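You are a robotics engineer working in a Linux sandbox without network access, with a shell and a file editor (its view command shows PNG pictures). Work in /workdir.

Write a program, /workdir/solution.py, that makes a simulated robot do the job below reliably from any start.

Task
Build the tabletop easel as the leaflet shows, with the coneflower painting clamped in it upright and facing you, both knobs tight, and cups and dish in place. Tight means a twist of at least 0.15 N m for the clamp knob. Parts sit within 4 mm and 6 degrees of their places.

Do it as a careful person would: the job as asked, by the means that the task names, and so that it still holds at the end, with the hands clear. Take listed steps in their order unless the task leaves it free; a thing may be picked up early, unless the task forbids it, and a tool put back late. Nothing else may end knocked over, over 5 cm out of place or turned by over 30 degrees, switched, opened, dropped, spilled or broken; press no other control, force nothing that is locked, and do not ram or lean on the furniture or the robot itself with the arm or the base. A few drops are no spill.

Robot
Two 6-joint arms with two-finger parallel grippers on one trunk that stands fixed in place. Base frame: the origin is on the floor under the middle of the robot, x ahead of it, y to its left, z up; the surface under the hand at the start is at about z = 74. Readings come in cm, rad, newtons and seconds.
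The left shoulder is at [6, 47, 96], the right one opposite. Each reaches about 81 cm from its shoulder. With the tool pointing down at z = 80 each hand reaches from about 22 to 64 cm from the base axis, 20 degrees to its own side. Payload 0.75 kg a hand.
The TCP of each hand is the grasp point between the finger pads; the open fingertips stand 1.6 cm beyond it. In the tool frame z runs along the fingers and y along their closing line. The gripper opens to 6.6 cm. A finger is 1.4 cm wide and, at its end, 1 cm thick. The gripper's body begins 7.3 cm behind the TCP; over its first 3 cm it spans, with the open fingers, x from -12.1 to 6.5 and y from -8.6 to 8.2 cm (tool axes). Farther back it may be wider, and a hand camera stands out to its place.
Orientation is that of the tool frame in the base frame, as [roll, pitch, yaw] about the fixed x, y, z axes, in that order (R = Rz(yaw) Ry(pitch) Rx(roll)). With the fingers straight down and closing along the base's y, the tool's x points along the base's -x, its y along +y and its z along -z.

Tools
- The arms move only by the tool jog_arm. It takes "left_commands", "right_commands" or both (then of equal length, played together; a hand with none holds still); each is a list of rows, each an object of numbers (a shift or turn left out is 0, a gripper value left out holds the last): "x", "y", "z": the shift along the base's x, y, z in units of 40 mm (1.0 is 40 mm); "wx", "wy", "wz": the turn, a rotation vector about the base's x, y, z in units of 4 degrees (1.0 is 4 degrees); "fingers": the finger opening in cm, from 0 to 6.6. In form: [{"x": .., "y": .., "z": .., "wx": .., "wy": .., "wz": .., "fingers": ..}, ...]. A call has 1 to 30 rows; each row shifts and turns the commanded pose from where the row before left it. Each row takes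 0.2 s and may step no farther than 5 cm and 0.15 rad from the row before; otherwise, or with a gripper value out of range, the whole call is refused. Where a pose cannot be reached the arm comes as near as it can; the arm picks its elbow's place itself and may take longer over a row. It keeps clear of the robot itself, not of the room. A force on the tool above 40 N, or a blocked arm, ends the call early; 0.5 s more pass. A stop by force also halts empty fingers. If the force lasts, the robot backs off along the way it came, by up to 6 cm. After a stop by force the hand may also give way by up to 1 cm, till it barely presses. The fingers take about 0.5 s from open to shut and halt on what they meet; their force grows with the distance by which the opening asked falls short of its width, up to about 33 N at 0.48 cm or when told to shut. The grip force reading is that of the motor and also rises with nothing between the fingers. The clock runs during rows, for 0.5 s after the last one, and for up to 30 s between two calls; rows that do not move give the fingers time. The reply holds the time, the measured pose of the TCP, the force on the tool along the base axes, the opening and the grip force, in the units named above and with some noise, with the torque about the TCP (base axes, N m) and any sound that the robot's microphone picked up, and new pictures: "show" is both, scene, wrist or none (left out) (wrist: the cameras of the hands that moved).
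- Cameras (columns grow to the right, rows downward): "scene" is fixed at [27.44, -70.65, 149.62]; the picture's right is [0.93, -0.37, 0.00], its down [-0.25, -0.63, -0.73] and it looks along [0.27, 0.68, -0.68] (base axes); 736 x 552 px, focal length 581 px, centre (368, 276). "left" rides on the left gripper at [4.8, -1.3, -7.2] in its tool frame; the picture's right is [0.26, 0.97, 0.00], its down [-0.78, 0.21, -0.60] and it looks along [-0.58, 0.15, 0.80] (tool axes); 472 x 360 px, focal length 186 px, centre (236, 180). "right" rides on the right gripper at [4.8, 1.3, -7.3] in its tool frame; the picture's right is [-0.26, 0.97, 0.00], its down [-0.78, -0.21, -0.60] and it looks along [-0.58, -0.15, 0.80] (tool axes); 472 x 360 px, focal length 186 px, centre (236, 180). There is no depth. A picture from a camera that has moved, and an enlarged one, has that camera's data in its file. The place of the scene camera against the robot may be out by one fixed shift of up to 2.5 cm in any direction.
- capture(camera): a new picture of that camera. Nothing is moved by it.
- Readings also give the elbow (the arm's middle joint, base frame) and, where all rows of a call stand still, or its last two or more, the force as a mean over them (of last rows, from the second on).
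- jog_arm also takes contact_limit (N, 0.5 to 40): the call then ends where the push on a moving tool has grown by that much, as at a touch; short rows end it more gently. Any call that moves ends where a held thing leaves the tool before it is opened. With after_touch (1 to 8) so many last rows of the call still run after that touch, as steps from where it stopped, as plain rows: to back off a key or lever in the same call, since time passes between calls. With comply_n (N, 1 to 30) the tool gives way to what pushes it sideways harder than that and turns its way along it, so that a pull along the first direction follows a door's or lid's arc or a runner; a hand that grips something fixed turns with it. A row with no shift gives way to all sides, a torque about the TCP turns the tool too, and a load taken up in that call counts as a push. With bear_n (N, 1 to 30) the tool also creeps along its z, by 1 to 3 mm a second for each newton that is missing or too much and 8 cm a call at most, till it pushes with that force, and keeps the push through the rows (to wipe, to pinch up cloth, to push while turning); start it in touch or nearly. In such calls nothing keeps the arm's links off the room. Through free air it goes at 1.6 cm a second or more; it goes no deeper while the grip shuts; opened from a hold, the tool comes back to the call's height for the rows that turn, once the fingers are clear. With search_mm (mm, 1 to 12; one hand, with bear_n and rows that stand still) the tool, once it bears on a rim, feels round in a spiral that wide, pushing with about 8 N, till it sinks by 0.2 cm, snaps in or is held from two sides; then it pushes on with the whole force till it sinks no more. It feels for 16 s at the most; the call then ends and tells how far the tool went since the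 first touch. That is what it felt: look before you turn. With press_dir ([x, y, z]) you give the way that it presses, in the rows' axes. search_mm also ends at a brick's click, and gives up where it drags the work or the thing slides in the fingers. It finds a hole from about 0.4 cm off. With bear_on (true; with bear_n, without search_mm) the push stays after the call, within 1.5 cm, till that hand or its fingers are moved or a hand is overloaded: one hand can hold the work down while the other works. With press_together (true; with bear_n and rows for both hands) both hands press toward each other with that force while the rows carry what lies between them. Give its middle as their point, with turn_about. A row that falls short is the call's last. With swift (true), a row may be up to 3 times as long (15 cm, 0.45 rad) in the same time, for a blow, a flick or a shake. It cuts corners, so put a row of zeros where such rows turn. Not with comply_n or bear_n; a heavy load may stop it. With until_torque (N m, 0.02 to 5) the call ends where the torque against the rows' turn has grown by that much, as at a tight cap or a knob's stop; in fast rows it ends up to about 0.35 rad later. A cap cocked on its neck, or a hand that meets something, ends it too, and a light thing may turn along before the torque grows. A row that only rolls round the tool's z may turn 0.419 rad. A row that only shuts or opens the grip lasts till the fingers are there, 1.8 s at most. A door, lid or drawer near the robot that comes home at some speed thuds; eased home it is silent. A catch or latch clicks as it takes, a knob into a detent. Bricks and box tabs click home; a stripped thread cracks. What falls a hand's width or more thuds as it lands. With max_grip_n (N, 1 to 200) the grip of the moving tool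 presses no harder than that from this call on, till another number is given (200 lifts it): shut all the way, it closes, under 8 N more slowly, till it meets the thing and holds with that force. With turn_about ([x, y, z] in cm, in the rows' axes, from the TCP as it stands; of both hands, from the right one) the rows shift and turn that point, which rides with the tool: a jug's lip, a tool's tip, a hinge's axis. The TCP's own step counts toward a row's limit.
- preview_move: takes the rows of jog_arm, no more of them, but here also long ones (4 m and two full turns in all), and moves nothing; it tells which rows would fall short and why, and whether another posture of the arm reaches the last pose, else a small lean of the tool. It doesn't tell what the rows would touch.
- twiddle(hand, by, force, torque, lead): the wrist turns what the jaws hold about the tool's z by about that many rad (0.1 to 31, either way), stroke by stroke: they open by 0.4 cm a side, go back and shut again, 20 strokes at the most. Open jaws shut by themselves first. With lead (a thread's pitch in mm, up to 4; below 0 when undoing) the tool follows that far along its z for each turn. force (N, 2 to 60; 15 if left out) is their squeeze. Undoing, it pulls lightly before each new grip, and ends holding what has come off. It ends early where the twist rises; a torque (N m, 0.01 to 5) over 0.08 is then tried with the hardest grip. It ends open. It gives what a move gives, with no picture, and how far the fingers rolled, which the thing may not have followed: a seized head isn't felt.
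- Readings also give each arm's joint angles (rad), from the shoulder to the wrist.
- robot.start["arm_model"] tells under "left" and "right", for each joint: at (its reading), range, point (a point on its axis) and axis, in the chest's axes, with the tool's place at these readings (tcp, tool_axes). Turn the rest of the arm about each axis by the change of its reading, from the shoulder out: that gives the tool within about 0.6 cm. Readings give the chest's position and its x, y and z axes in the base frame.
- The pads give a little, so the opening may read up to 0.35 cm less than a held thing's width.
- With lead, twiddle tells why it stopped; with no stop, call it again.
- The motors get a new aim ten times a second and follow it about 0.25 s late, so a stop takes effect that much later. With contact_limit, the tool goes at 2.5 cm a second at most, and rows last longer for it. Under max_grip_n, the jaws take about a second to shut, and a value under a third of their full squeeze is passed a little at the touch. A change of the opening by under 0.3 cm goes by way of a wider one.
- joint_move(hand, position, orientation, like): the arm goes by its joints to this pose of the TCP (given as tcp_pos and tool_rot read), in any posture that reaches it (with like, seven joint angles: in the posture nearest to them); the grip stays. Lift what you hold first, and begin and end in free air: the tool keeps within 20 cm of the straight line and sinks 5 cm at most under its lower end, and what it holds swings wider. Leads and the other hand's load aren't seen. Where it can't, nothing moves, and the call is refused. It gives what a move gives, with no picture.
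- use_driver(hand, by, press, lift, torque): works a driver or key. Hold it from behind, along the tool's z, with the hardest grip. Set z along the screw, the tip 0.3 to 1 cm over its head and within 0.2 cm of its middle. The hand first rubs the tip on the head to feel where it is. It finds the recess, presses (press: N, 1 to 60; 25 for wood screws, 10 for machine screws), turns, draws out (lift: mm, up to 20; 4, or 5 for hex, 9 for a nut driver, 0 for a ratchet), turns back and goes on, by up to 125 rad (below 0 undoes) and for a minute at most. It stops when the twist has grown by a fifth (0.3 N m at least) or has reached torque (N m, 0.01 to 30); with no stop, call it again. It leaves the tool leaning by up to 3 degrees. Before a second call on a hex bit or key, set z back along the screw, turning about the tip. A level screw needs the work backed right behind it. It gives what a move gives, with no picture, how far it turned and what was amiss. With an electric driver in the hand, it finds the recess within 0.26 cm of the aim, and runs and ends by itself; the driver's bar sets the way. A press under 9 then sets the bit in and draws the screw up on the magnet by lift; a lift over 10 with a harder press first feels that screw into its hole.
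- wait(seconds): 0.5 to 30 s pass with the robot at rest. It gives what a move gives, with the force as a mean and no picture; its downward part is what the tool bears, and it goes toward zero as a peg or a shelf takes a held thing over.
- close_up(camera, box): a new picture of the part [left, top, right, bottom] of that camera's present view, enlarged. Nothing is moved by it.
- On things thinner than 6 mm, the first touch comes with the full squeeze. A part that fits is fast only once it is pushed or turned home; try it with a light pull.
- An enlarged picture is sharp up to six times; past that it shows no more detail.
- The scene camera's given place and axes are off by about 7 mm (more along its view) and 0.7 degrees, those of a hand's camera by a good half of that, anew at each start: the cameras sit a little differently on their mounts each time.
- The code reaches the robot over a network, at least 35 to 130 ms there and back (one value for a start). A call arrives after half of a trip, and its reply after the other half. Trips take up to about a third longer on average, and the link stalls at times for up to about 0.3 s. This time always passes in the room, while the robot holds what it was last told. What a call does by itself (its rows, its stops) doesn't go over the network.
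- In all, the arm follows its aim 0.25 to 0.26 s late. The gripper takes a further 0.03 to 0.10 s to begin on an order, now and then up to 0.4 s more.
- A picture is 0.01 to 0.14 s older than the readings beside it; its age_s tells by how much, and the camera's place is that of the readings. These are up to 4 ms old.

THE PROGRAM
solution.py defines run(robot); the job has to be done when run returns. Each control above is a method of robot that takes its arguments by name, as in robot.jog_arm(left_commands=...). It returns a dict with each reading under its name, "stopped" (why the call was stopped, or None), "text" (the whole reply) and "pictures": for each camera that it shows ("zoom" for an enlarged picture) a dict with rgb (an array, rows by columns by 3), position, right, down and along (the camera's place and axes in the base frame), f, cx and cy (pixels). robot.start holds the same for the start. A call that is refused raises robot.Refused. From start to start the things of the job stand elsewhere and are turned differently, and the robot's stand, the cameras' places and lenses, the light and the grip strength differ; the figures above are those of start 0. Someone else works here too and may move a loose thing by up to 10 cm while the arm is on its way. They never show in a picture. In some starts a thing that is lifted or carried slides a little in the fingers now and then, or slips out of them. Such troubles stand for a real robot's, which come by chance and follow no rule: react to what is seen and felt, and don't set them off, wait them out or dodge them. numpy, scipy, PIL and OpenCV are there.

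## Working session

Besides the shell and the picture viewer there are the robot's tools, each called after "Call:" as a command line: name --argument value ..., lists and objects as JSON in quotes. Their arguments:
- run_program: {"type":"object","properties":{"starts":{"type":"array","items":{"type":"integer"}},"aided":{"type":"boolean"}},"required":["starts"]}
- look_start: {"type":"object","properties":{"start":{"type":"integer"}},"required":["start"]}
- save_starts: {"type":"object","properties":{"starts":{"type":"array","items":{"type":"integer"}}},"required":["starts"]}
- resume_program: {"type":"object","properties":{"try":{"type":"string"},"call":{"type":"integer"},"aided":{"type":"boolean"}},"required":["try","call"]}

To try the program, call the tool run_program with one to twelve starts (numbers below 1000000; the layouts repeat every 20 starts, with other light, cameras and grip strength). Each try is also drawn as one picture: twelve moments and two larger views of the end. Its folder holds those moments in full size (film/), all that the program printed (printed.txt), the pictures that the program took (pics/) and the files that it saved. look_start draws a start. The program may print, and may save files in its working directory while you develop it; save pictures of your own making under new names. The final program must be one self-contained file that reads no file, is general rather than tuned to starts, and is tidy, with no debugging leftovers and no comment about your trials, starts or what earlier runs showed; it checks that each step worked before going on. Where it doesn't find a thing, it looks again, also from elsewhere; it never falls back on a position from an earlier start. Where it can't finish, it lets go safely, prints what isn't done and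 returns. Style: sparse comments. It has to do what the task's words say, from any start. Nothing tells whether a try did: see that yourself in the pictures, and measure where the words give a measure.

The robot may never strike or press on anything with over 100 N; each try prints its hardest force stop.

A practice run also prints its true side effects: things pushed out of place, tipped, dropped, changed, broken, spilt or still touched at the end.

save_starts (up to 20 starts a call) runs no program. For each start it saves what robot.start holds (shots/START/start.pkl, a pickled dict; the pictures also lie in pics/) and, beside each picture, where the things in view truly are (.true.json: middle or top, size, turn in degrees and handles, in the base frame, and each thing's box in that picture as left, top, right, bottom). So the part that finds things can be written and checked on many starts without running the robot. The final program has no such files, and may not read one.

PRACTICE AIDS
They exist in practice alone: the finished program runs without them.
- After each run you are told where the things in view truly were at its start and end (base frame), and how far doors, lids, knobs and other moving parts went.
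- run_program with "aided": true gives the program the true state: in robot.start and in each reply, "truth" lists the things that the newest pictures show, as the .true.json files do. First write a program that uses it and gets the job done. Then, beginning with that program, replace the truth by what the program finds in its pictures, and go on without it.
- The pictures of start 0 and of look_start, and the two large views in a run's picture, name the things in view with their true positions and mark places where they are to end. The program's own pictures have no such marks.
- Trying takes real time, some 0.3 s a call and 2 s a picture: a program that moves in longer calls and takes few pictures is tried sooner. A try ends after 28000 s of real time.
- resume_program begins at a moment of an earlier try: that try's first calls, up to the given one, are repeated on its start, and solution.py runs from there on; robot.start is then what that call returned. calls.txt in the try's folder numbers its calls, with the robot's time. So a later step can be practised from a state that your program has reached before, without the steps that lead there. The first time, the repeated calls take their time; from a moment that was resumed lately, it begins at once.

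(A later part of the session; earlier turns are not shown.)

```bash
cd /workdir && cat src/g_handling.py
```

```text
# ---------------------------------------------------------------- ways to hold the parts

STEPS = (-6.5, -4, -2, 0, 2, 4, 6.5)
SPINS = turn(Z, np.arange(0, 360, 15))
# For each grip: the point between the pads, the line that they close along, and the width.
GRIPS = {
    'base': [(apply(FRAME, (0, s * SPAN, SOCKET - 2.4)), Y, 3.57) for s in SIDES],
    'upright': [((0, 0, z), axis, width) for z in range(6, 23, 3) for axis, width in ((Y, 1.98), (X, 1.38))],
    'peg': [((0, 0, 0.85), Y, 1.4), ((0, 0, -1.2), Y, 0.57), ((0, 0, -0.25), Z, 3.5)],
    'ledge': [((-1.05, y, 0.9), X, 5.1) for y in STEPS] + [((-1.75, y, 1.14), Z, 2.28) for y in STEPS],
    'painting': [((0, s * 7.2, z), X, 0.4) for s in SIDES for z in (1.5, 3.5, 5.5, 7.5, 9.5)]
    + [((0, y, z), X, 0.4) for y in np.arange(-6, 7, 1.5) for z in (0.8, 10.2)],
    'clamp': [((-0.2, y, 0.85), X, 3.4) for y in STEPS] + [((0.3, y, 0.8), Z, 1.6) for y in STEPS],
    'rail': [((0, y, 0.72), X, 2.4) for y in STEPS] + [((0, y, 0.6), Z, 1.2) for y in STEPS[1:-1]],
    'knob': [((0, 0, 1.05), Y, 2.68), ((0.3, 0, 0.8), Z, 1.6)],
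    'cup': [((0, 0, 2.5), Y, 4.2), ((0, 2.02, 2.9), Y, 0.15)],
    'dish': [((0, y, 1.3), X, 4.4) for y in (-2, 0, 2)] + [((0, 3.15, 1.4), Y, 0.3), ((2.05, 0, 1.4), X, 0.3)],
}
GRAMS = {'upright': 45, 'ledge': 95, 'painting': 40, 'clamp': 65, 'rail': 28}
WIDER, LOOSE, SHALLOW = 1.6, 0.8, 0.3
# A painting is scooped up: at each stage its tilt, the tool's slant against it, and the opening.
SCOOP = ((0, 42, 2.8), (9, 22, 1.5), (21, 0, 0.4))


class Holds:
    """Poses G of the tool in a part's frame, by kind of hold and by the part's symmetries."""

    def __init__(self, name, G, width, cost, spun=True):
        self.name, self.width, self.cost = name, np.asarray(width, float), np.asarray(cost, float)
        self.G = SPINS[::24 if not spun else 1 if name in ROUND else 12 if name in ('rail', 'dish') else 24] @ G[:, None]

    def only(self, some):
        return Holds(self.name, self.G[some, 0], self.width[some], self.cost[some])

    def askew(self, T):
        """The holds from above on a part that lies at T, turned off square about the vertical."""
        poses = (T @ self.G).reshape(-1, 4, 4)
        some = np.flatnonzero((poses[:, 2, 2] < -0.4) & (np.abs(poses[:, 2, 1]) < 0.3))
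        some = RANDOM.permutation(some)[:400]
        degrees, kinds = np.array((-32, -16, 16, 32))[:, None], some // self.G.shape[1]
        pads = apply(poses[some], PAD)
        G = inv(T) @ pose(pads) @ turn(Z, degrees) @ pose(-pads) @ poses[some]
        width = self.width[kinds] + 2 * np.tan(np.abs(degrees) * DEG)
        return Holds(self.name, G.reshape(-1, 4, 4), width.ravel(), (self.cost[kinds] + np.abs(degrees) / 8).ravel(), False)

    def rate(self, arm, tracks, extra, bodies):
        """Arm.reach for a track from each pose, by hold and symmetry."""
        cost, q = arm.reach(tracks, np.repeat(np.minimum(self.width + extra, OPEN), self.G.shape[1]), bodies, 0.05)
        return cost.reshape(self.G.shape[:2]), q[:, 0].reshape(*self.G.shape[:2], 6)


@functools.cache
def all_holds(name):
    shape, rows = SHAPES[name], []
    points = shape.P[np.unique(shape.P // min(0.7, shape.radius / 6), axis=0, return_index=True)[1]]
    for point, axis, width in GRIPS[name]:
        turns = (turn(Y, np.arange(0, 360, 15))[:, None] @ SPINS[::12]).reshape(-1, 4, 4)
        poses = pose(point, facing(np.roll(axis, 1), axis)) @ turns @ pose(-PAD)
        local = apply(inv(poses), points)
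        room = [solid.depth(local) - 0.7 for solid in gripper_shape(1).solids + gripper_shape(-1).solids]
        room += [solid.depth(local - (0, s * (width / 2 + 0.15), 0)) for s in SIDES for solid in FINGERS[s].solids]
        cost = 0.003 * GRAMS.get(name, 20) * norm(point - shape.centre) + (name == 'cup' and width < 1)
        rows += [(G @ shift(z=-back), width, cost + 3 * back) for G in poses[np.min(room, (0, 2)) > 0] for back in (0, SHALLOW)]
    return Holds(name, *map(np.array, zip(*rows)))


def cheapest(cost, most):
    return np.argsort(cost)[:min(np.isfinite(cost).sum(), most)]


def scoop(T, G):
    """The tool's poses at each stage of scooping up a painting that lies at T with the holds G."""
    pad, up = apply(G, PAD), X * np.sign(T[2, 0])
    side = np.abs(pad[:, 1:2]) > 6.5
    out = np.where(side, Y, Z) * np.sign(pad - 5.5 * Z)
    near, hinge = pad * (1 - np.abs(out) - X) + out * np.where(side, 8, 5.5) + 5.5 * Z * ~side - 0.2 * up, np.cross(out, up)
    far = near - out * np.where(side, 16, 11)
    return np.stack([T @ pose(far) @ turn(hinge, tilt) @ pose(near - far) @ turn(hinge, slant)
                     @ pose(up * (gap / 2 - 0.2 - 0.25 * (tilt == 0)) - near) @ G for tilt, slant, gap in SCOOP], 1)


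class Place:
    """Where a part goes. It goes down its own z for depth once its mouths meet the bodies in sight, entering
    by one of the entries: tracks of poses against that of the first touch."""

    def __init__(self, where, depth, sight, mouths=((0, 0, 0),), entries=shift(z=np.array([(0.25, -0.7)])), above=2.0):
        self.where, self.depth, self.sight, self.entries = where, depth, sight, entries
        self.mouths, self.above = np.array(mouths, float), above

    def pose(self, out=0.0):
        return self.where() @ shift(z=out)

    def track(self):
        return self.pose(np.linspace(self.depth + self.above, 0, 2 + int(self.depth / 3)))


class Spot:
    """A pose in which a part can be set down."""

    def __init__(self, T):
        self.T, self.mouths = T, np.zeros((0, 3))

    def track(self):
        return shift(z=np.array((3, 0))) @ self.T


# ---------------------------------------------------------------- planning a part's way

class Planner(Bench):
    def holder(self, part):
        return next((arm for arm in self.arms if arm.held is part), None)

    def scenery(self, part):
        return self.fixed + [p for p in self.parts if p is not part and not p.held]

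    def approaches(self, arm, part, holds, T=None, more=()):
        """Costs and joint angles, by hold and symmetry, of picking the part up."""
        T, G = part.T if T is None else T, holds.G.reshape(-1, 4, 4)
        scooped = part.name == 'painting' and abs(T[2, 0]) > 0.8
        poses = scoop(T, G) if scooped else (T @ G)[:, None]
        tracks = np.concatenate([poses[:, :1] @ shift(z=np.array((-7, -3))), poses, shift(z=3) @ poses[:, -1:]], 1)
        cost, q = holds.rate(arm, tracks, SCOOP[0][2] - 0.4 if scooped else WIDER, self.scenery(part) + list(more))
        return cost + 0.08 * np.nan_to_num(norm((q - arm.q) * PACE, axis=-1)), q

    def deliveries(self, arm, part, holds, place):
        """Costs and joint angles, by hold and symmetry, of putting the part in its place and drawing back."""
        T = place.track() @ holds.G.reshape(-1, 1, 4, 4)
        cost, q = holds.rate(arm, np.concatenate([T, T[:, -1:] @ shift(z=np.array((-2, -5)))], 1), LOOSE, self.scenery(part))
        seen = apply(inv(holds.G @ arm.camera.local), place.mouths)
        unseen = np.any(np.abs(seen[..., :2] + (0, 0.35) * seen[..., 2:]) > (1.1, 0.45) * seen[..., 2:], -1)
        return cost + 1.5 * unseen.sum(-1) / max(len(place.mouths), 1) + holds.cost[:, None], q

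    def crowding(self, arm, G, width, holds):
        """The cost of each hold for the other hand while this one has the hold G."""
        bodies = [Body('hand', body.shape, G @ shift(y=s * (width + LOOSE) / 2))
                  for body, s in zip([arm.hand] + arm.fingers, (0, 1, -1))]
        balls = arm.other.hand_balls(np.minimum(holds.width + WIDER, OPEN))[:, None]
        room = clearance(apply(holds.G, balls[..., :3]), balls[..., 3], bodies)
        return np.where(room > 0.5, 1 / np.maximum(room, 0.5), np.inf)

    def meeting(self, part, giver, given, taken, width):
        """The cost and both arms' joint angles for a handover from the hold given to the hold taken."""
        R = Rotation.random(1500, RANDOM).as_matrix()
        T = pose(RANDOM.uniform((24, -16, 82), (46, 16, 104), (1500, 3)), R) @ pose(-part.shape.centre)
        balls, bodies = part.shape.balls(), self.scenery(part)
        T = T[clearance(apply(T, balls[:, :3]), balls[:, 3], bodies) > 2.5]
        backs = shift(z=np.array((0, -3, -6)))
        mine, q = giver.reach((T @ given)[:, None] @ backs, width[0] + LOOSE, bodies, 1.5)
        T, mine, q = T[mine < np.inf], mine[mine < np.inf], q[mine < np.inf]
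        theirs, r = giver.other.reach((T @ taken)[:, None] @ backs, width[1] + WIDER, bodies, 1.5)
        cost = mine + theirs + 0.08 * (apply(T, part.shape.centre)[:, 2] - 82)
        for i in cheapest(cost, 8):
            if min(giver.other.room(r[i], width[1] + WIDER, giver.bodies_at(q[i, 0], width[0])).min(),
                   giver.room(q[i], width[0] + LOOSE, giver.other.bodies_at(r[i, 0], width[1])).min()) > 0.3:
                return cost[i], q[i, 0], r[i, 2]
        return np.inf, None, None

    def handovers(self, part, firsts, starts, ends, twice):
        """Options that go on with a handover: their cost, the first arm, its hold, and what it does next."""
        holds, pairs, options = all_holds(part.name), [], []
        for arm, start in starts.items():
            onward = ends[arm.other]
            for k in cheapest(ends[arm], 6 * twice):
                back = self.crowding(arm, holds.G[k, 0], holds.width[k], holds).min(1)
                onward = np.minimum(onward, ends[arm][k] + back + holds.cost + 8)
            some = cheapest(onward, 120)
            seconds = holds.only(some)
            for k in cheapest(start + firsts.cost, 24 * (len(some) > 0)):
                cost = (start[k] + firsts.cost[k] + onward[some, None]
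                        + self.crowding(arm, firsts.G[k, 0], firsts.width[k], seconds))
                pairs += [(cost[i].min(), arm, k, seconds.G[i, cost[i].argmin()], seconds.width[i])
                          for i in cheapest(cost.min(1), 12 if part.held else 2)]
        for cost, arm, k, G, width in sorted(pairs, key=first)[:24]:
            if cost + 5 < min(options, key=first, default=[np.inf])[0]:
                extra, *angles = self.meeting(part, arm, firsts.G[k, 0], G, (firsts.width[k], width))
                options.append((cost + extra + 2, arm, k, (G, width, *angles)))
        return options

    def spots(self, part):
        """Poses in which the part could lie free of all else, on either side of the easel."""
        grid, radius = box(np.arange(-18, 14, 1.5), np.arange(-54, 54.1, 1.5), (0,)), part.shape.radius
        inside = np.min((16.5, 42) - np.abs(grid[:, :2]), 1)
        grid[:, 2] = (TABLE_Z - BOARD_Z) * (inside < 0)
        grid = apply(self.board.T, grid[(np.abs(inside) > min(radius + 0.5, 5)) & (grid[:, 0] - radius > -19)])
        others = [b for b in self.scenery(part) + [self.outline] if b.name not in ('board', 'room')]
        room = clearance(grid[:, None] + Z, radius, others, 5)
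        cost = norm(np.abs(grid[:, :2]) - (40, 22), axis=1) / 8 + np.where(room > 0.5, 6 / (np.abs(room) + 0.1), np.inf)
        ups = np.unique(UPS[part.name], axis=0)
        if not part.held:
            ups = ups[[np.argmax(ups @ part.T[2, :3])]]
        for side in SIDES:
            for point in grid[cheapest(np.where(grid[:, 1] * side > 0, cost, np.inf), 1)]:
                for up in ups:
                    for R in (SPINS[::24 if part.name in ROUND and up[2] else 3] @ pose(R=swing(up, Z)))[:, :3, :3]:
                        lowest = (part.shape.corners @ R.T)[:, 2].min()
                        yield Spot(pose(point - (R @ part.shape.centre) * (1, 1, 0) - lowest * Z, R))

    def stagings(self, part, firsts, starts, ends):
        """Options that go on by setting the part down where it can be taken better."""
        holds, options = all_holds(part.name), []
        for spot in self.spots(part):
            puts = []
            for arm, start in starts.items():
                some = cheapest(start + firsts.cost, 40)
                cost = start[some] + self.deliveries(arm, part, firsts.only(some), spot)[0].min(1)
                puts += [(cost[i], arm, some[i]) for i in cheapest(cost, 1)]
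            if puts:
                onward = 30 - 5 * (spot.T[2, :3] @ UPS[part.name][0])
                for arm, end in ends.items():
                    some = cheapest(end, 30)
                    again = self.approaches(arm, part, holds.only(some), spot.T, [self.outline])[0].min(1)
                    onward = np.min(np.r_[onward, again + end[some]])
                cost, arm, k = min(puts, key=first)
                options.append((cost + onward + 4, arm, k, spot))
        return options

    def beginnings(self, part, more=()):
        """The holds that there are to begin with, and for each arm their costs and joint angles."""
        arm, holds = self.holder(part), all_holds(part.name)
        if arm:
            return Holds(part.name, inv(part.local)[None], [arm.width], [0]), {arm: (np.zeros((1, 1)), arm.q[None, None])}
        picks = {arm: self.approaches(arm, part, holds, more=more) for arm in self.arms}
        if min(cost.min() for cost, _ in picks.values()) == np.inf and part.name not in ('painting', 'base'):
            holds = holds.askew(part.T)
            picks = {arm: self.approaches(arm, part, holds, more=more) for arm in self.arms}
        return holds, picks

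    def plan(self, part, place, aside=False):
        """The cheapest way to go on: the first arm, its hold and joint angles, and a handover, a spot or None."""
        holds, (firsts, picks) = all_holds(part.name), self.beginnings(part)
        starts = {arm: cost.min(1) for arm, (cost, _) in picks.items()}
        ends = {arm: self.deliveries(arm, part, firsts, place)[0].min(1) for arm in starts}
        options = [(np.inf if aside else np.min(starts[arm] + ends[arm]), arm, np.argmin(starts[arm] + ends[arm]), None)
                   for arm in starts]
        if min(options, key=first)[0] > 9 and part is not self.base:
            if firsts is not holds:
                ends = {arm: self.deliveries(arm, part, holds, place)[0].min(1) for arm in self.arms}
            if part.name in GRAMS and not aside:
                options += self.handovers(part, firsts, starts, ends, False)
            if min(options, key=first)[0] > 16 and (part.name != 'painting' or aside):
                options += self.stagings(part, firsts, starts, ends)
            if min(options, key=first)[0] > 25 and not aside:
                options += self.handovers(part, firsts, starts, ends, True)
        log('PLAN',part.name,[('%.1f'%o[0],o[1].name[0],type(o[3]).__name__) for o in sorted(options,key=first)[:3]]) #DEV
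        cost, arm, k, then = min(options, key=first)
        if cost == np.inf:
            raise Mishap('no way was found to bring the %s to its place' % part.name)
        j = picks[arm][0][k].argmin()
        return arm, firsts.G[k, j], firsts.width[k], picks[arm][1][k, j], then


# ---------------------------------------------------------------- picking, handing over and putting in

class Hands(Planner):
    def fetch(self, part, place, aside=False):
        """Gets the part into a hand that can put it in its place and returns that arm; or just sets it aside."""
        for _ in range(9):
            arm, G, width, q, then = self.plan(part, place, aside)
            log('   hold',arm.name,apply(G,PAD),'z',G[:3,2],'y',G[:3,1],'q',q) #DEV
            if not part.held:
                self.pick(arm, part, G, width, q)
            elif then is None:
                return arm
            elif isinstance(then, Spot):
                self.set_down(arm, part, then)
                if aside:
                    return None
            else:
                self.hand_over(arm, part, *then)
        raise Mishap('the %s could not be taken hold of' % part.name)

    def views(self, arms, points):
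        """Enlarged views of the points from the scene's camera and these arms', if they show any of them."""
        return [self.snap(arm, points) for arm in arms + [None] if self.shows(arm, points, self.parts) > 0.1]

    def look_at(self, arms, part):
        """Sharpens the pose of a part that a hand is near."""
        views = self.views(arms, part.corners)
        self.unsettle(part, 0.1)
        if not self.fit(views, [part], 0.55):
            raise Mishap('the %s is not where it was' % part.name)

    def identify(self, arm, part):
        """Makes sure from close by how the part lies, or finds where it has gone. True if it is as was thought."""
        wide, T = self.snap(arm), part.T
        self.orient(wide, [part])
        views = self.views([arm], part.corners + RANDOM.normal(size=part.corners.shape) * 0.4)
        part.found = False
        if not (self.adopt(part, [(T, 1)], views) and self.borne_out(views, part) > 0.7):
            part.found = False
            self.seek([part], views + [wide], apply(T, part.shape.centre))
        if not part.found:
            raise Mishap('the %s has gone' % part.name)
        return norm(part.centre - apply(T, part.shape.centre)) < 0.6 and apart(T, part.T)[1] < 10

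    def close_on(self, arm, part, G, width):
        scooped = part.name == 'painting' and abs(part.T[2, 0]) > 0.8 and not part.held

        def stages():
            return scoop(part.T, G[None])[0] if scooped else [part.T @ G]

        arm.slide(stages()[0] @ shift(z=-2.6), 2)
        self.look_at([arm], part)
        arm.settle(stages()[0] @ shift(z=-2.2), 0.2, PAD, arm.T[:3, 2])
        arm.slide(stages()[0], 1)
        arm.settle(stages()[0], 0.13, PAD, tries=3)
        log('   closing, off by',apply(inv(stages()[0])@arm.T,PAD)-PAD) #DEV
        for T, (_, _, gap) in zip(stages()[1:], SCOOP[1:]):
            arm.slide(shift(z=0.5) @ arm.T if gap > 1 else arm.T, 1)
            arm.slide(T, 1, fingers=gap + 0.3)
        arm.grip(0)
        log('   gap %.2f for %.2f'%(arm.gap,width)) #DEV
        if not 0.3 * width - 0.1 < arm.gap < width + 0.35:
            arm.grip(width + WIDER)
            arm.slide(arm.T @ shift(z=-5))
            raise Mishap('the %s was not gripped' % part.name)
        self.belief.attach(part, arm.hand)
        expected = part.local @ G
        centred = shift(y=-apply(expected, PAD)[1]) @ pose(PAD, swing(expected[:3, 1], Y)) @ pose(-PAD) @ part.local
        arm.held, arm.width, arm.other.held = part, arm.gap + 0.1, None
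        part.local, part.level = inv(G) if scooped else centred, False
        self.unsettle(part, 0.5 if scooped else 0.15)

    def let_go(self, arm, parent=None, back=5):
        if arm.held:
            self.belief.attach(arm.held, parent)
        arm.held = arm.target = None
        arm.grip(arm.width + LOOSE)
        arm.slide(arm.T @ shift(z=-back))

    def pick(self, arm, part, G, width, q):
        self.park(arm.other)
        self.travel(arm, q, SCOOP[0][2] if part.name == 'painting' else width + WIDER)
        if self.identify(arm, part):
            self.close_on(arm, part, G, width)
            arm.slide(shift(z=3) @ arm.T, 1)
            self.check_hold(arm)

    def check_hold(self, arm):
        """Finds how the part sits in the fingers."""
        part, views, local = arm.held, self.views([arm], arm.held.corners), arm.held.local
        self.unsettle(part, 0.1)
        if self.fit(views, [part], 0.62):
            return
        views = self.views([arm], apply(arm.T, PAD + box(*[(-1, 1)] * 3) * (part.shape.radius + 1)))
        before, results = self.belief.save(), []
        for axis, degrees in [(Y, a) for a in (0, -20, 20, -45, 45, -75, 75)] + [(axis, a) for axis in (X, Z) for a in (-18, 18)]:
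            part.local = turn(axis, degrees, PAD) @ local
            self.unsettle(part, 0.6)
            self.fit(views, [part], 0.3)
            results.append((self.borne_out(views, part) or 0, self.belief.save()))
            self.belief.restore(before)
        share, best = max(results, key=first)
        log('   rehold',*['%.2f'%r[0] for r in results]) #DEV
        if share < 0.58:
            raise Mishap('the %s is not in the hand as it should be' % part.name)
        self.belief.restore(best)

    def hand_over(self, giver, part, G, width, q, r):
        taker = giver.other
        log('   to',apply(G,PAD),'z',G[:3,2],'y',G[:3,1]) #DEV
        self.park(taker)
        self.travel(giver, q)
        self.check_hold(giver)
        self.travel(taker, r, width + WIDER)
        self.look_at([taker], part)
        self.close_on(taker, part, G, width)
        self.let_go(giver, back=6)
        self.park(giver)
        self.check_hold(taker)

    def carry(self, arm, poses, step=0.5):
        """Moves the held part through these poses, pressing on what is in its way."""
        arm.slide(poses @ inv(arm.held.local), step, pressing=True)

    def bring(self, arm, part, place):
        """Brings the part to the beginning of its way in."""
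        holds = Holds(part.name, inv(part.local)[None], [arm.width], [0])
        cost, q = self.deliveries(arm, part, holds, place)
        part.local = inv(holds.G[0, cost.argmin()])
        self.unsettle(part, 0.05)
        self.travel(arm, q[0, cost.argmin()])
        self.check_hold(arm)

    def set_down(self, arm, part, spot):
        self.bring(arm, part, spot)
        arm.settle(shift(z=0.6) @ spot.T @ inv(part.local), 0.25)
        self.carry(arm, shift(z=-0.3) @ spot.T)
        self.let_go(arm)
        self.unsettle(part, 0.3)
        self.look_at([arm], part)

    def sight(self, part, place):
        """Measures how the held part lies against its place."""
        views = []
        for mouth in place.mouths:
            ends = np.array([apply(part.T, mouth), apply(place.pose(place.depth), mouth)])
            views += self.views(self.arms, (ends[:, None] + box(*[(-1.4, 1.4)] * 3)).reshape(-1, 3))
        self.unsettle(part, 0.03)
        for body in place.sight:
            self.unsettle(body, 0.02)
        if not self.fit(views, place.sight + [part], 0.5):
            raise Mishap('the %s and its place do not look as they should' % part.name)
        doubt = max(norm(self.belief.doubt(part, place.sight[0], part.T @ pose(m))[:2]) for m in place.mouths) #DEV
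        log('   sight',len(views),'doubt %.3f'%doubt,'off',*[apply(inv(place.pose(place.depth))@part.T,m)-m for m in place.mouths],rotvec(inv(place.pose())@part.T)/DEG) #DEV

    def short(self, part, place):
        """How far the part is from home."""
        return np.mean((apply(inv(place.pose()) @ part.T, place.mouths) - place.mouths)[:, 2])

    def watch(self, arm, place):
        """Brings the arm's camera to where it sees a part meet its place."""
        points = apply(place.pose(place.depth), (place.mouths[:, None] + box((-1.5, 1.5), (-1.5, 1.5), (0.3,))).reshape(-1, 3))
        way = unit(points.mean(0) - arm.shoulder.T[:3, 3] + (0, 0, -10))
        self.travel(arm, self.vantage(arm, points, 19 + np.ptp(place.mouths[:, 1]) / 2, way, 50), OPEN)

    def enter(self, arm, part, place):
        tracks = place.pose(place.depth) @ place.entries @ inv(part.local)
        cost = arm.reach(tracks, arm.width, self.obstacles(arm), -0.1)[0] * RANDOM.uniform(1, 1.3, len(tracks))
        entry = place.entries[cost.argmin()]
        for lift, within in ((0.3, 0.15), (0, 0.07)):
            T = place.pose(place.depth + lift) @ entry[0] @ inv(part.local)
            arm.settle(T, within, apply(part.local, place.mouths.mean(0)), part.T[:3, 2] * (lift > 0))
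            self.sight(part, place)
        self.carry(arm, place.pose(place.depth) @ entry[1:])
        log('   entered to %.2f'%(place.depth-self.short(part,place)),(inv(place.pose())@part.T)[:2,3],arm.force) #DEV
        return self.short(part, place) < place.depth + entry[-1, 2, 3] / 2

    def press_home(self, arm, part, place):
        """Slides the part home by stages, rocking it where it sticks."""
        for _ in range(8 + int(place.depth)):
            short = self.short(part, place)
            out = max(short - (1.3 if short > place.depth - 1.5 else 3), -0.5)
            self.carry(arm, place.pose(out), 0.5 if out < 1 else 1)
            left = self.short(part, place)
            log('   push to %.2f: %.2f'%(out,left),(inv(place.pose())@part.T)[:2,3],arm.force) #DEV
            if left < 0.15:
                return
            if left > max(out, 0) + 0.7 or short - left < 0.1:
                self.carry(arm, place.pose(left))
                self.check_hold(arm)
                self.sight(part, place)
                left = self.short(part, place)
                if left < 0.15:
                    return
                rocking = turn(np.array((X, Y, -X, -Y)), 2, place.mouths.mean(0))
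                self.carry(arm, place.pose(left - 0.6) @ np.concatenate([rocking, [EYE]]))
        raise Mishap('the %s sticks' % part.name)

    def put_in(self, arm, part, place):
        self.bring(arm, part, place)
        self.watch(arm.other, place)
        self.sight(part, place)
        checkpoint('front_%s%d'%(part.name,self.kit.index(part))) #DEV
        for _ in range(10):
            if self.enter(arm, part, place):
                return self.press_home(arm, part, place)
            self.carry(arm, place.pose(place.depth + 0.7))
            arm.target = None
        raise Mishap('the %s does not go in' % part.name)

    def release(self, arm, part, place):
        """Lets go of a part that is home and sees that it stays there."""
        self.carry(arm, place.pose(-0.1))
        self.let_go(arm, self.base)
        self.unsettle(part, 0.15)
        self.fit(self.views(self.arms, part.corners), place.sight + [part], 0.5)
        log('   REST',part.name,offset(inv(place.pose())@part.T)*(1,1,1,57,57,57)) #DEV
        part.placed = True
```

```bash
cd /workdir && cat src/h_build.py devtail.py build.sh exp3.py exp1.py t20.py t22.py lg.sh show.py
```

```text
# ---------------------------------------------------------------- the easel

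def corner_first(x, y):
    """A track on which a foot dips its corner (x, y) into the socket, finds both walls and straightens up."""
    corner, way = np.array((x, y, 0)), np.sign((x, y, 0))
    steps = ((-0.2, 0.2, 20), (-0.2, -0.3, 20), (0.15, -0.4, 20), (0.2, -0.45, 13), (0.2, -0.5, 6), (0.15, -0.6, 1), (0, -1.2, 0))
    return [pose(across * way + down * Z) @ turn(np.cross(Z, way), lean, corner) for across, down, lean in steps]


CORNERS_FIRST = np.array([corner_first(0.69 * a, 0.99 * b) for a in SIDES for b in SIDES])
LEDGE_Z, RAIL_TOP = PEG_HOLE + 0.7, SHAFT + 1.2
HEIGHTS = {'ledge': LEDGE_Z, 'clamp': LEDGE_Z + 12.6, 'rail': SHAFT}
ORDER = (('upright', 1), ('upright', -1), ('peg', 1), ('peg', -1), ('ledge', 0), ('painting', 0), ('clamp', 0), ('rail', 0),
         ('knob', 1), ('knob', -1), ('dish', 0), ('cup', 1), ('cup', -1))
EASEL = Shape([box((-9.7, 9.7), (-10.5, 10.5), (0, 6)), apply(FRAME, bar((-2, 1.6), (0, RAIL_TOP + 1.6))),
               apply(FRAME, bar((-3.7, 0), (6, 9.5)))], step=None)


class Builder(Hands):
    def __init__(self, robot):
        super().__init__(robot)
        self.outline = Body('easel', EASEL, parent=self.base)

    def placed(self, name):
        """The placed parts of a kind, from left to right."""
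        parts = [p for p in self.parts if p.name == name and p.placed]
        return sorted(parts, key=lambda p: -apply(inv(self.base.T), p.centre)[1])

    def post(self, side):
        """The frame of an upright, or of where it is to stand."""
        posts = self.placed('upright')
        return posts[side < 0].T if len(posts) == 2 else self.outline.T @ FRAME @ shift(y=side * SPAN)

    def easel(self):
        left, right = self.post(1), self.post(-1)
        return pose((left + right)[:3, 3] / 2, facing((left + right)[:3, 2], apply(left, Z * SHAFT) - apply(right, Z * SHAFT)))

    def place(self, name, side):
        base, posts, slots = self.base, self.placed('upright'), [(0, s * SPAN, 0) for s in SIDES]
        if name == 'upright':
            return Place(lambda: self.outline.T @ FRAME @ shift(y=side * SPAN), SOCKET, [base], entries=CORNERS_FIRST)
        if name == 'peg':
            return Place(lambda: self.post(side) @ shift(-0.69, 0, PEG_HOLE) @ turn(Y, -90), 2, posts + [base], [(0, 0, -2)])
        if name in HEIGHTS:
            top, above = (STUD, 1.5) if name == 'rail' else (SHAFT, 3.3)
            return Place(lambda: self.easel() @ shift(z=HEIGHTS[name]), top - HEIGHTS[name], posts, slots, above=above)
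        if name == 'painting':
            return Place(lambda: self.easel() @ shift(-1.07, 0, LEDGE_Z + 1.6) @ turn(Y, -5), 0.68,
                         self.placed('ledge') + posts, slots, above=1.5)
        if name == 'knob':
            return Place(lambda: self.post(side) @ shift(z=RAIL_TOP), STUD - RAIL_TOP, posts + self.placed('rail'))
        return Place(lambda: self.outline.T @ shift(-6.365, 7.21 * side, PLATE - 0.7), 0.7, [base])

    def choose(self, name, side):
        return min((p for p in self.parts if p.name == name and not p.placed), key=lambda p: -99 * p.held - side * p.centre[1])

    def make_room(self):
        """Sets aside the parts that the easel would stand on or put out of reach."""
        for name, side in ORDER[2:]:
            for part in [p for p in self.parts if p.name == name and not p.placed]:
                balls = part.shape.balls()
                best = [min(np.min(cost + holds.cost[:, None]) for cost, _ in picks.values())
                        for holds, picks in (self.beginnings(part, more) for more in ([], [self.outline]))]
                if best[1] > best[0] + 2 or clearance(apply(part.T, balls[:, :3]), balls[:, 3], [self.outline]) < 0:
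                    log('ASIDE',name,best) #DEV
                    self.fetch(part, self.place(name, side), aside=True)

    def fit_part(self, name, side=0):
        place, part = self.place(name, side), self.choose(name, side)
        log('STEP',name,side) #DEV
        arm = self.fetch(part, place)
        checkpoint('held_%s%d'%(part.name,self.kit.index(part))) #DEV
        self.put_in(arm, part, place)
        self.release(arm, part, place)
        checkpoint('in_%s%d'%(part.name,self.kit.index(part))) #DEV


# ======== dev tail
import pickle as _pk, time as _time, glob as _glob, os as _os
_LOG=sys.stdout if globals().get('OFFLINE') else open('log.txt','w',buffering=1); _CALLS=[0,0.0]; _BENCH=[None]; _PIC={}
np.set_printoptions(precision=2,suppress=True,linewidth=200)
def log(*a): print('%d %.0f|'%tuple(_CALLS),*a,file=_LOG)
def _state(b):
    allb=list(b.belief.slots)+[b.board]
    def ref(x): return None if x is None else allb.index(x)
    return dict(P=b.belief.P.copy(),
        bodies=[dict(name=x.name,local=x.local,parent=ref(x.parent),q=getattr(x,'q',None),trim=getattr(x,'trim',None),extra={k:v for k,v in vars(x).items() if isinstance(v,(int,float,str,bool,np.floating,np.bool_,np.integer)) and k!='name'}) for x in allb],
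        arms=[dict(aim=a.aim,home=a.home,gap=a.gap,held=ref(a.held),extra={k:v for k,v in vars(a).items() if k in('width','target','closing')}) for a in b.arms],call=_CALLS[0],
        extra={k:v for k,v in vars(b).items() if k in('done','stage')})
def _load(b,s):
    allb=list(b.belief.slots)+[b.board]
    for x,d in zip(allb,s['bodies']):
        x.local=d['local']; x.parent=None if d['parent'] is None else allb[d['parent']]; vars(x).update(d['extra'])
        if d['q'] is not None: x.q=d['q']; x.trim=d['trim']; x.move(np.zeros(12))
    if s['P'] is not None: b.belief.P=s['P'].copy()
    vars(b).update(s.get('extra',{}))
    for a,d in zip(b.arms,s['arms']):
        a.aim=d['aim']; a.home=d['home']; a.held=None if d['held'] is None else allb[d['held']]; vars(a).update(d['extra'])
        T=a.root@joint_frames(a.q)[6]; a.read({a.name+'_tcp_pos':T[:3,3],a.name+'_tool_rot':Rotation.from_matrix(T[:3,:3]).as_euler('xyz'),a.name+'_joint angles':np.insert(a.q*a.signs,2,0),a.name+'_finger_gap':d['gap'],a.name+'_force':[0,0,0]})
    return allb
TN={'easel base':'base','easel upright':'upright','easel ledge':'ledge','stop peg':'peg','water cup':'cup','coneflower painting':'painting','top clamp':'clamp','head rail':'rail','porcelain dish':'dish','clamp knob':'knob'}
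def versus(b,truth):
    tb=[t for t in truth if t['name']=='easel board']
    if not tb: return
    W=b.board.T@inv(shift(*tb[0]['centre'][:2],BOARD_Z)@turn(Z,tb[0]['yaw']+90))
    for p in b.kit:
        c=[(norm(apply(W,t['centre'])-p.centre),t) for t in truth if TN.get(t['name'])==p.name]
        if not p.found: log('VS',p.name,'MISSING')
        elif c: e,t=min(c,key=first); log('VS %-8s'%p.name,'err',p.centre-apply(W,t['centre']),'up',p.T[2,:3],'tilt',t['tilt'],'yaw %.0f %.0f'%(heading(p.T),t['yaw']+90),'BAD' if e>.35 else '')
def checkpoint(tag):
    _pk.dump(dict(_state(_BENCH[0]),pictures=_BENCH[0].robot.start['pictures']),open('ck_%s.pkl'%tag,'wb')); log('CHECKPOINT',tag,'cpu %.0f'%_time.process_time())
class _Robot:
    def __init__(s,r): s.r=r; s.start=r.start; s.Refused=r.Refused; s.truth=r.start.get('truth'); s.n=0; _os.makedirs('d',exist_ok=True)
    def __getattr__(s,name):
        def call(**k):
            o=getattr(s.r,name)(**k); _CALLS[0]+=1; _CALLS[1]=o.get('time_s',_CALLS[1]); s.last=o
            if o.get('truth'): s.truth=o['truth']
            if o.get('stopped'): log('STOP',o['stopped'][:200])
            t=o.get('text','')
            for w in ('sound','thud','click','crack'):
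                if w in t: log('SOUND',[l for l in t.split('\n') if w in l][0][:150]); break
            for cam,p in (o.get('pictures') or {}).items():
                n=_CALLS[0]; p['call']=n; cv2.imwrite('d/%d.png'%n,np.asarray(p['rgb'])[...,::-1],[cv2.IMWRITE_PNG_COMPRESSION,1])
                st=_state(_BENCH[0]); st['P']=st['P']
                _pk.dump(dict(meta={a:b for a,b in p.items() if a!='rgb'},cam=k.get('camera',cam),state=st,truth=o.get('truth')),open('d/%d.pkl'%n,'wb'))
            return o
        return call
_vi=View.__init__
def _vinit(s,p,*a,**k): _vi(s,p,*a,**k); s.call=p.get('call',0)
View.__init__=_vinit
_fit=fit
def fit(belief,views,bodies,blockers,least=0.45):
    T0=[b.T for b in bodies]; t=_time.process_time(); r=_fit(belief,views,bodies,blockers,least); b=bodies[-1]
    log('  fit',[v.call for v in views],'+'.join(x.name for x in bodies) if len(bodies)<4 else 'many','%.2f n%d'%r,'moved %.2f %.1f'%apart(T0[-1],b.T),'' if r[0]>=least else 'REJECT','%.2fs'%(_time.process_time()-t))
    if _BENCH[0] is not None and views and not globals().get('OFFLINE'):
        st=_state(_BENCH[0]); st['P']=None
        for v in views: _pk.dump(st,open('d/%d.after'%v.call,'wb'))
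    return r
_bi=Bench.__init__
def _binit(s,r): _BENCH[0]=s; _bi(s,r)
Bench.__init__=_binit

def resumed(robot,ck,cls):
    s=_pk.load(open('/workdir/runs/'+ck+'.pkl','rb')); now=robot.start
    robot=_Robot(robot); st=_pk.load(open('/workdir/shots/%d/start.pkl'%(int(ck.split('start')[1].split('/')[0])%20),'rb'))
    robot.start=dict(st,pictures=s.get('pictures',st['pictures'])); b=cls(robot); _load(b,s); _CALLS[0]=s['call']
    if 'left_tcp_pos' in now:
        for a in b.arms: a.read(now)
    return b
def guarded(f):
    import traceback
    try: f()
    except Exception: log(traceback.format_exc()); print('EXC',traceback.format_exc()[-300:])
#!/bin/bash
# build.sh            -> final solution ; build.sh main.py [extra line] -> dev build
cd /workdir
if [ -z "$1" ]; then cat src/[a-x]_*.py | grep -v "#DEV" > solution.py; else
{ echo 'import os as _o; _o.environ["OMP_NUM_THREADS"]=_o.environ["OPENBLAS_NUM_THREADS"]="1"'; cat src/[a-x]_*.py devtail.py; echo "$2"; cat $1; } > solution.py; fi
python -m py_compile solution.py
def job(b):
    for a in STEPS_: b.fit_part(*a)
def run(robot):
    b=resumed(robot,CK,Builder); guarded(lambda:job(b))
def run(robot):
    robot=_Robot(robot); b=Bench(robot)
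    b.get_bearings()
    versus(b,robot.start['truth'])
    checkpoint('seen')
exec(open("off.py").read())
def ck(run,tag='seen',cls=None):
    s=pickle.load(open(f'runs/{run}/ck_{tag}.pkl','rb')); b=(cls or Builder)(Fake(int(run.split('start')[1])%20)); _load(b,s); return b
_log=log
def log(*a): pass
def why(b,p,pl):
    h=all_holds(p.name)
    return ' '.join('%s pick %d goal %d'%(a.name,np.isfinite(b.approaches(a,p,h)[0].min(1)).sum(),np.isfinite(b.deliveries(a,p,h,pl)[0].min(1)).sum()) for a in b.arms)
def virtual(b):
    def pick(arm,p,G,w,q): arm.held=p; arm.width=w; p.parent=arm.hand; p.local=inv(G); print(arm.name[0],end='')
    def down(arm,p,s): arm.held=None; p.parent=None; p.local=s.T; print('_',end='')
    def over(arm,p,G,w,*a): arm.held=None; print('>',end=''); pick(arm.other,p,G,w,0)
    b.pick,b.set_down,b.hand_over=pick,down,over
if __name__=='__main__':
 for run in sys.argv[1:]:
  b=ck(run); b.base.local=b.board.T@shift(-5.65,0,.1); t=time.time(); print('==',run,b.base.T[:3,3]); virtual(b)
  try: b.make_room()
  except Mishap as e: print(e)
  for name,side in ORDER:
    p=b.choose(name,side); pl=b.place(name,side); print(' ',name[:3],end=':')
    try: b.fetch(p,pl)
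    except Mishap as e: print('\n  FAIL',name,side,p.centre.round(1),'up',p.T[2,:3].round(2),why(b,p,pl))
    p.parent=None; p.local=pl.pose(); p.placed=True; b.arms[0].held=b.arms[1].held=None
  print(' %.0fs'%(time.time()-t))
exec(open("t20.py").read().split("if __name__")[0])
for run,k in (('012_start0',12),('012_start0',13),('012_start0',6),('012_start3',7),('012_start18',3),('012_start13',6)):
    b=ck(run); p=b.kit[k]; L=b.ground().level(p.name,p.T)
    if L is not None: p.local=L
    h,picks=b.beginnings(p); print(run,p.name,L is not None,p.centre,h is all_holds(p.name),[(np.isfinite(c).sum(),c.min().round(1)) for c,_ in picks.values()])
#!/bin/bash
# lg.sh RUNPREFIX [from-line-regex] : short log
for f in /workdir/runs/$1*/log.txt; do echo "== $f"; grep -v "|   fit .*[0-9] *[0-9.]*s$\||     [a-z]* [0-9]" $f | cut -c1-${2:-170}; grep REJECT $f | cut -c1-90 | tail -${3:-4}; done
exec(open("off.py").read())
# show.py run cols scale calls... : pictures with fitted outlines
run=sorted(glob.glob('runs/'+sys.argv[1]+'*'))[0]; ims=[]
for n in sys.argv[4:]:
    raw=n.endswith('r'); b,v=loadview(run,int(n.rstrip('rb')),after=not n.endswith('b'))
    im=draw(v,[] if raw else b.parts,b.blockers(),gap=4); cv2.putText(im,n,(3,16),0,.6,(0,255,255),2); ims.append(cv2.resize(im,(472,360),interpolation=cv2.INTER_AREA) if float(sys.argv[3])<=1 else im)
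cv2.imwrite('v/a.png',mont(ims,int(sys.argv[2]),min(float(sys.argv[3]),1)))
```

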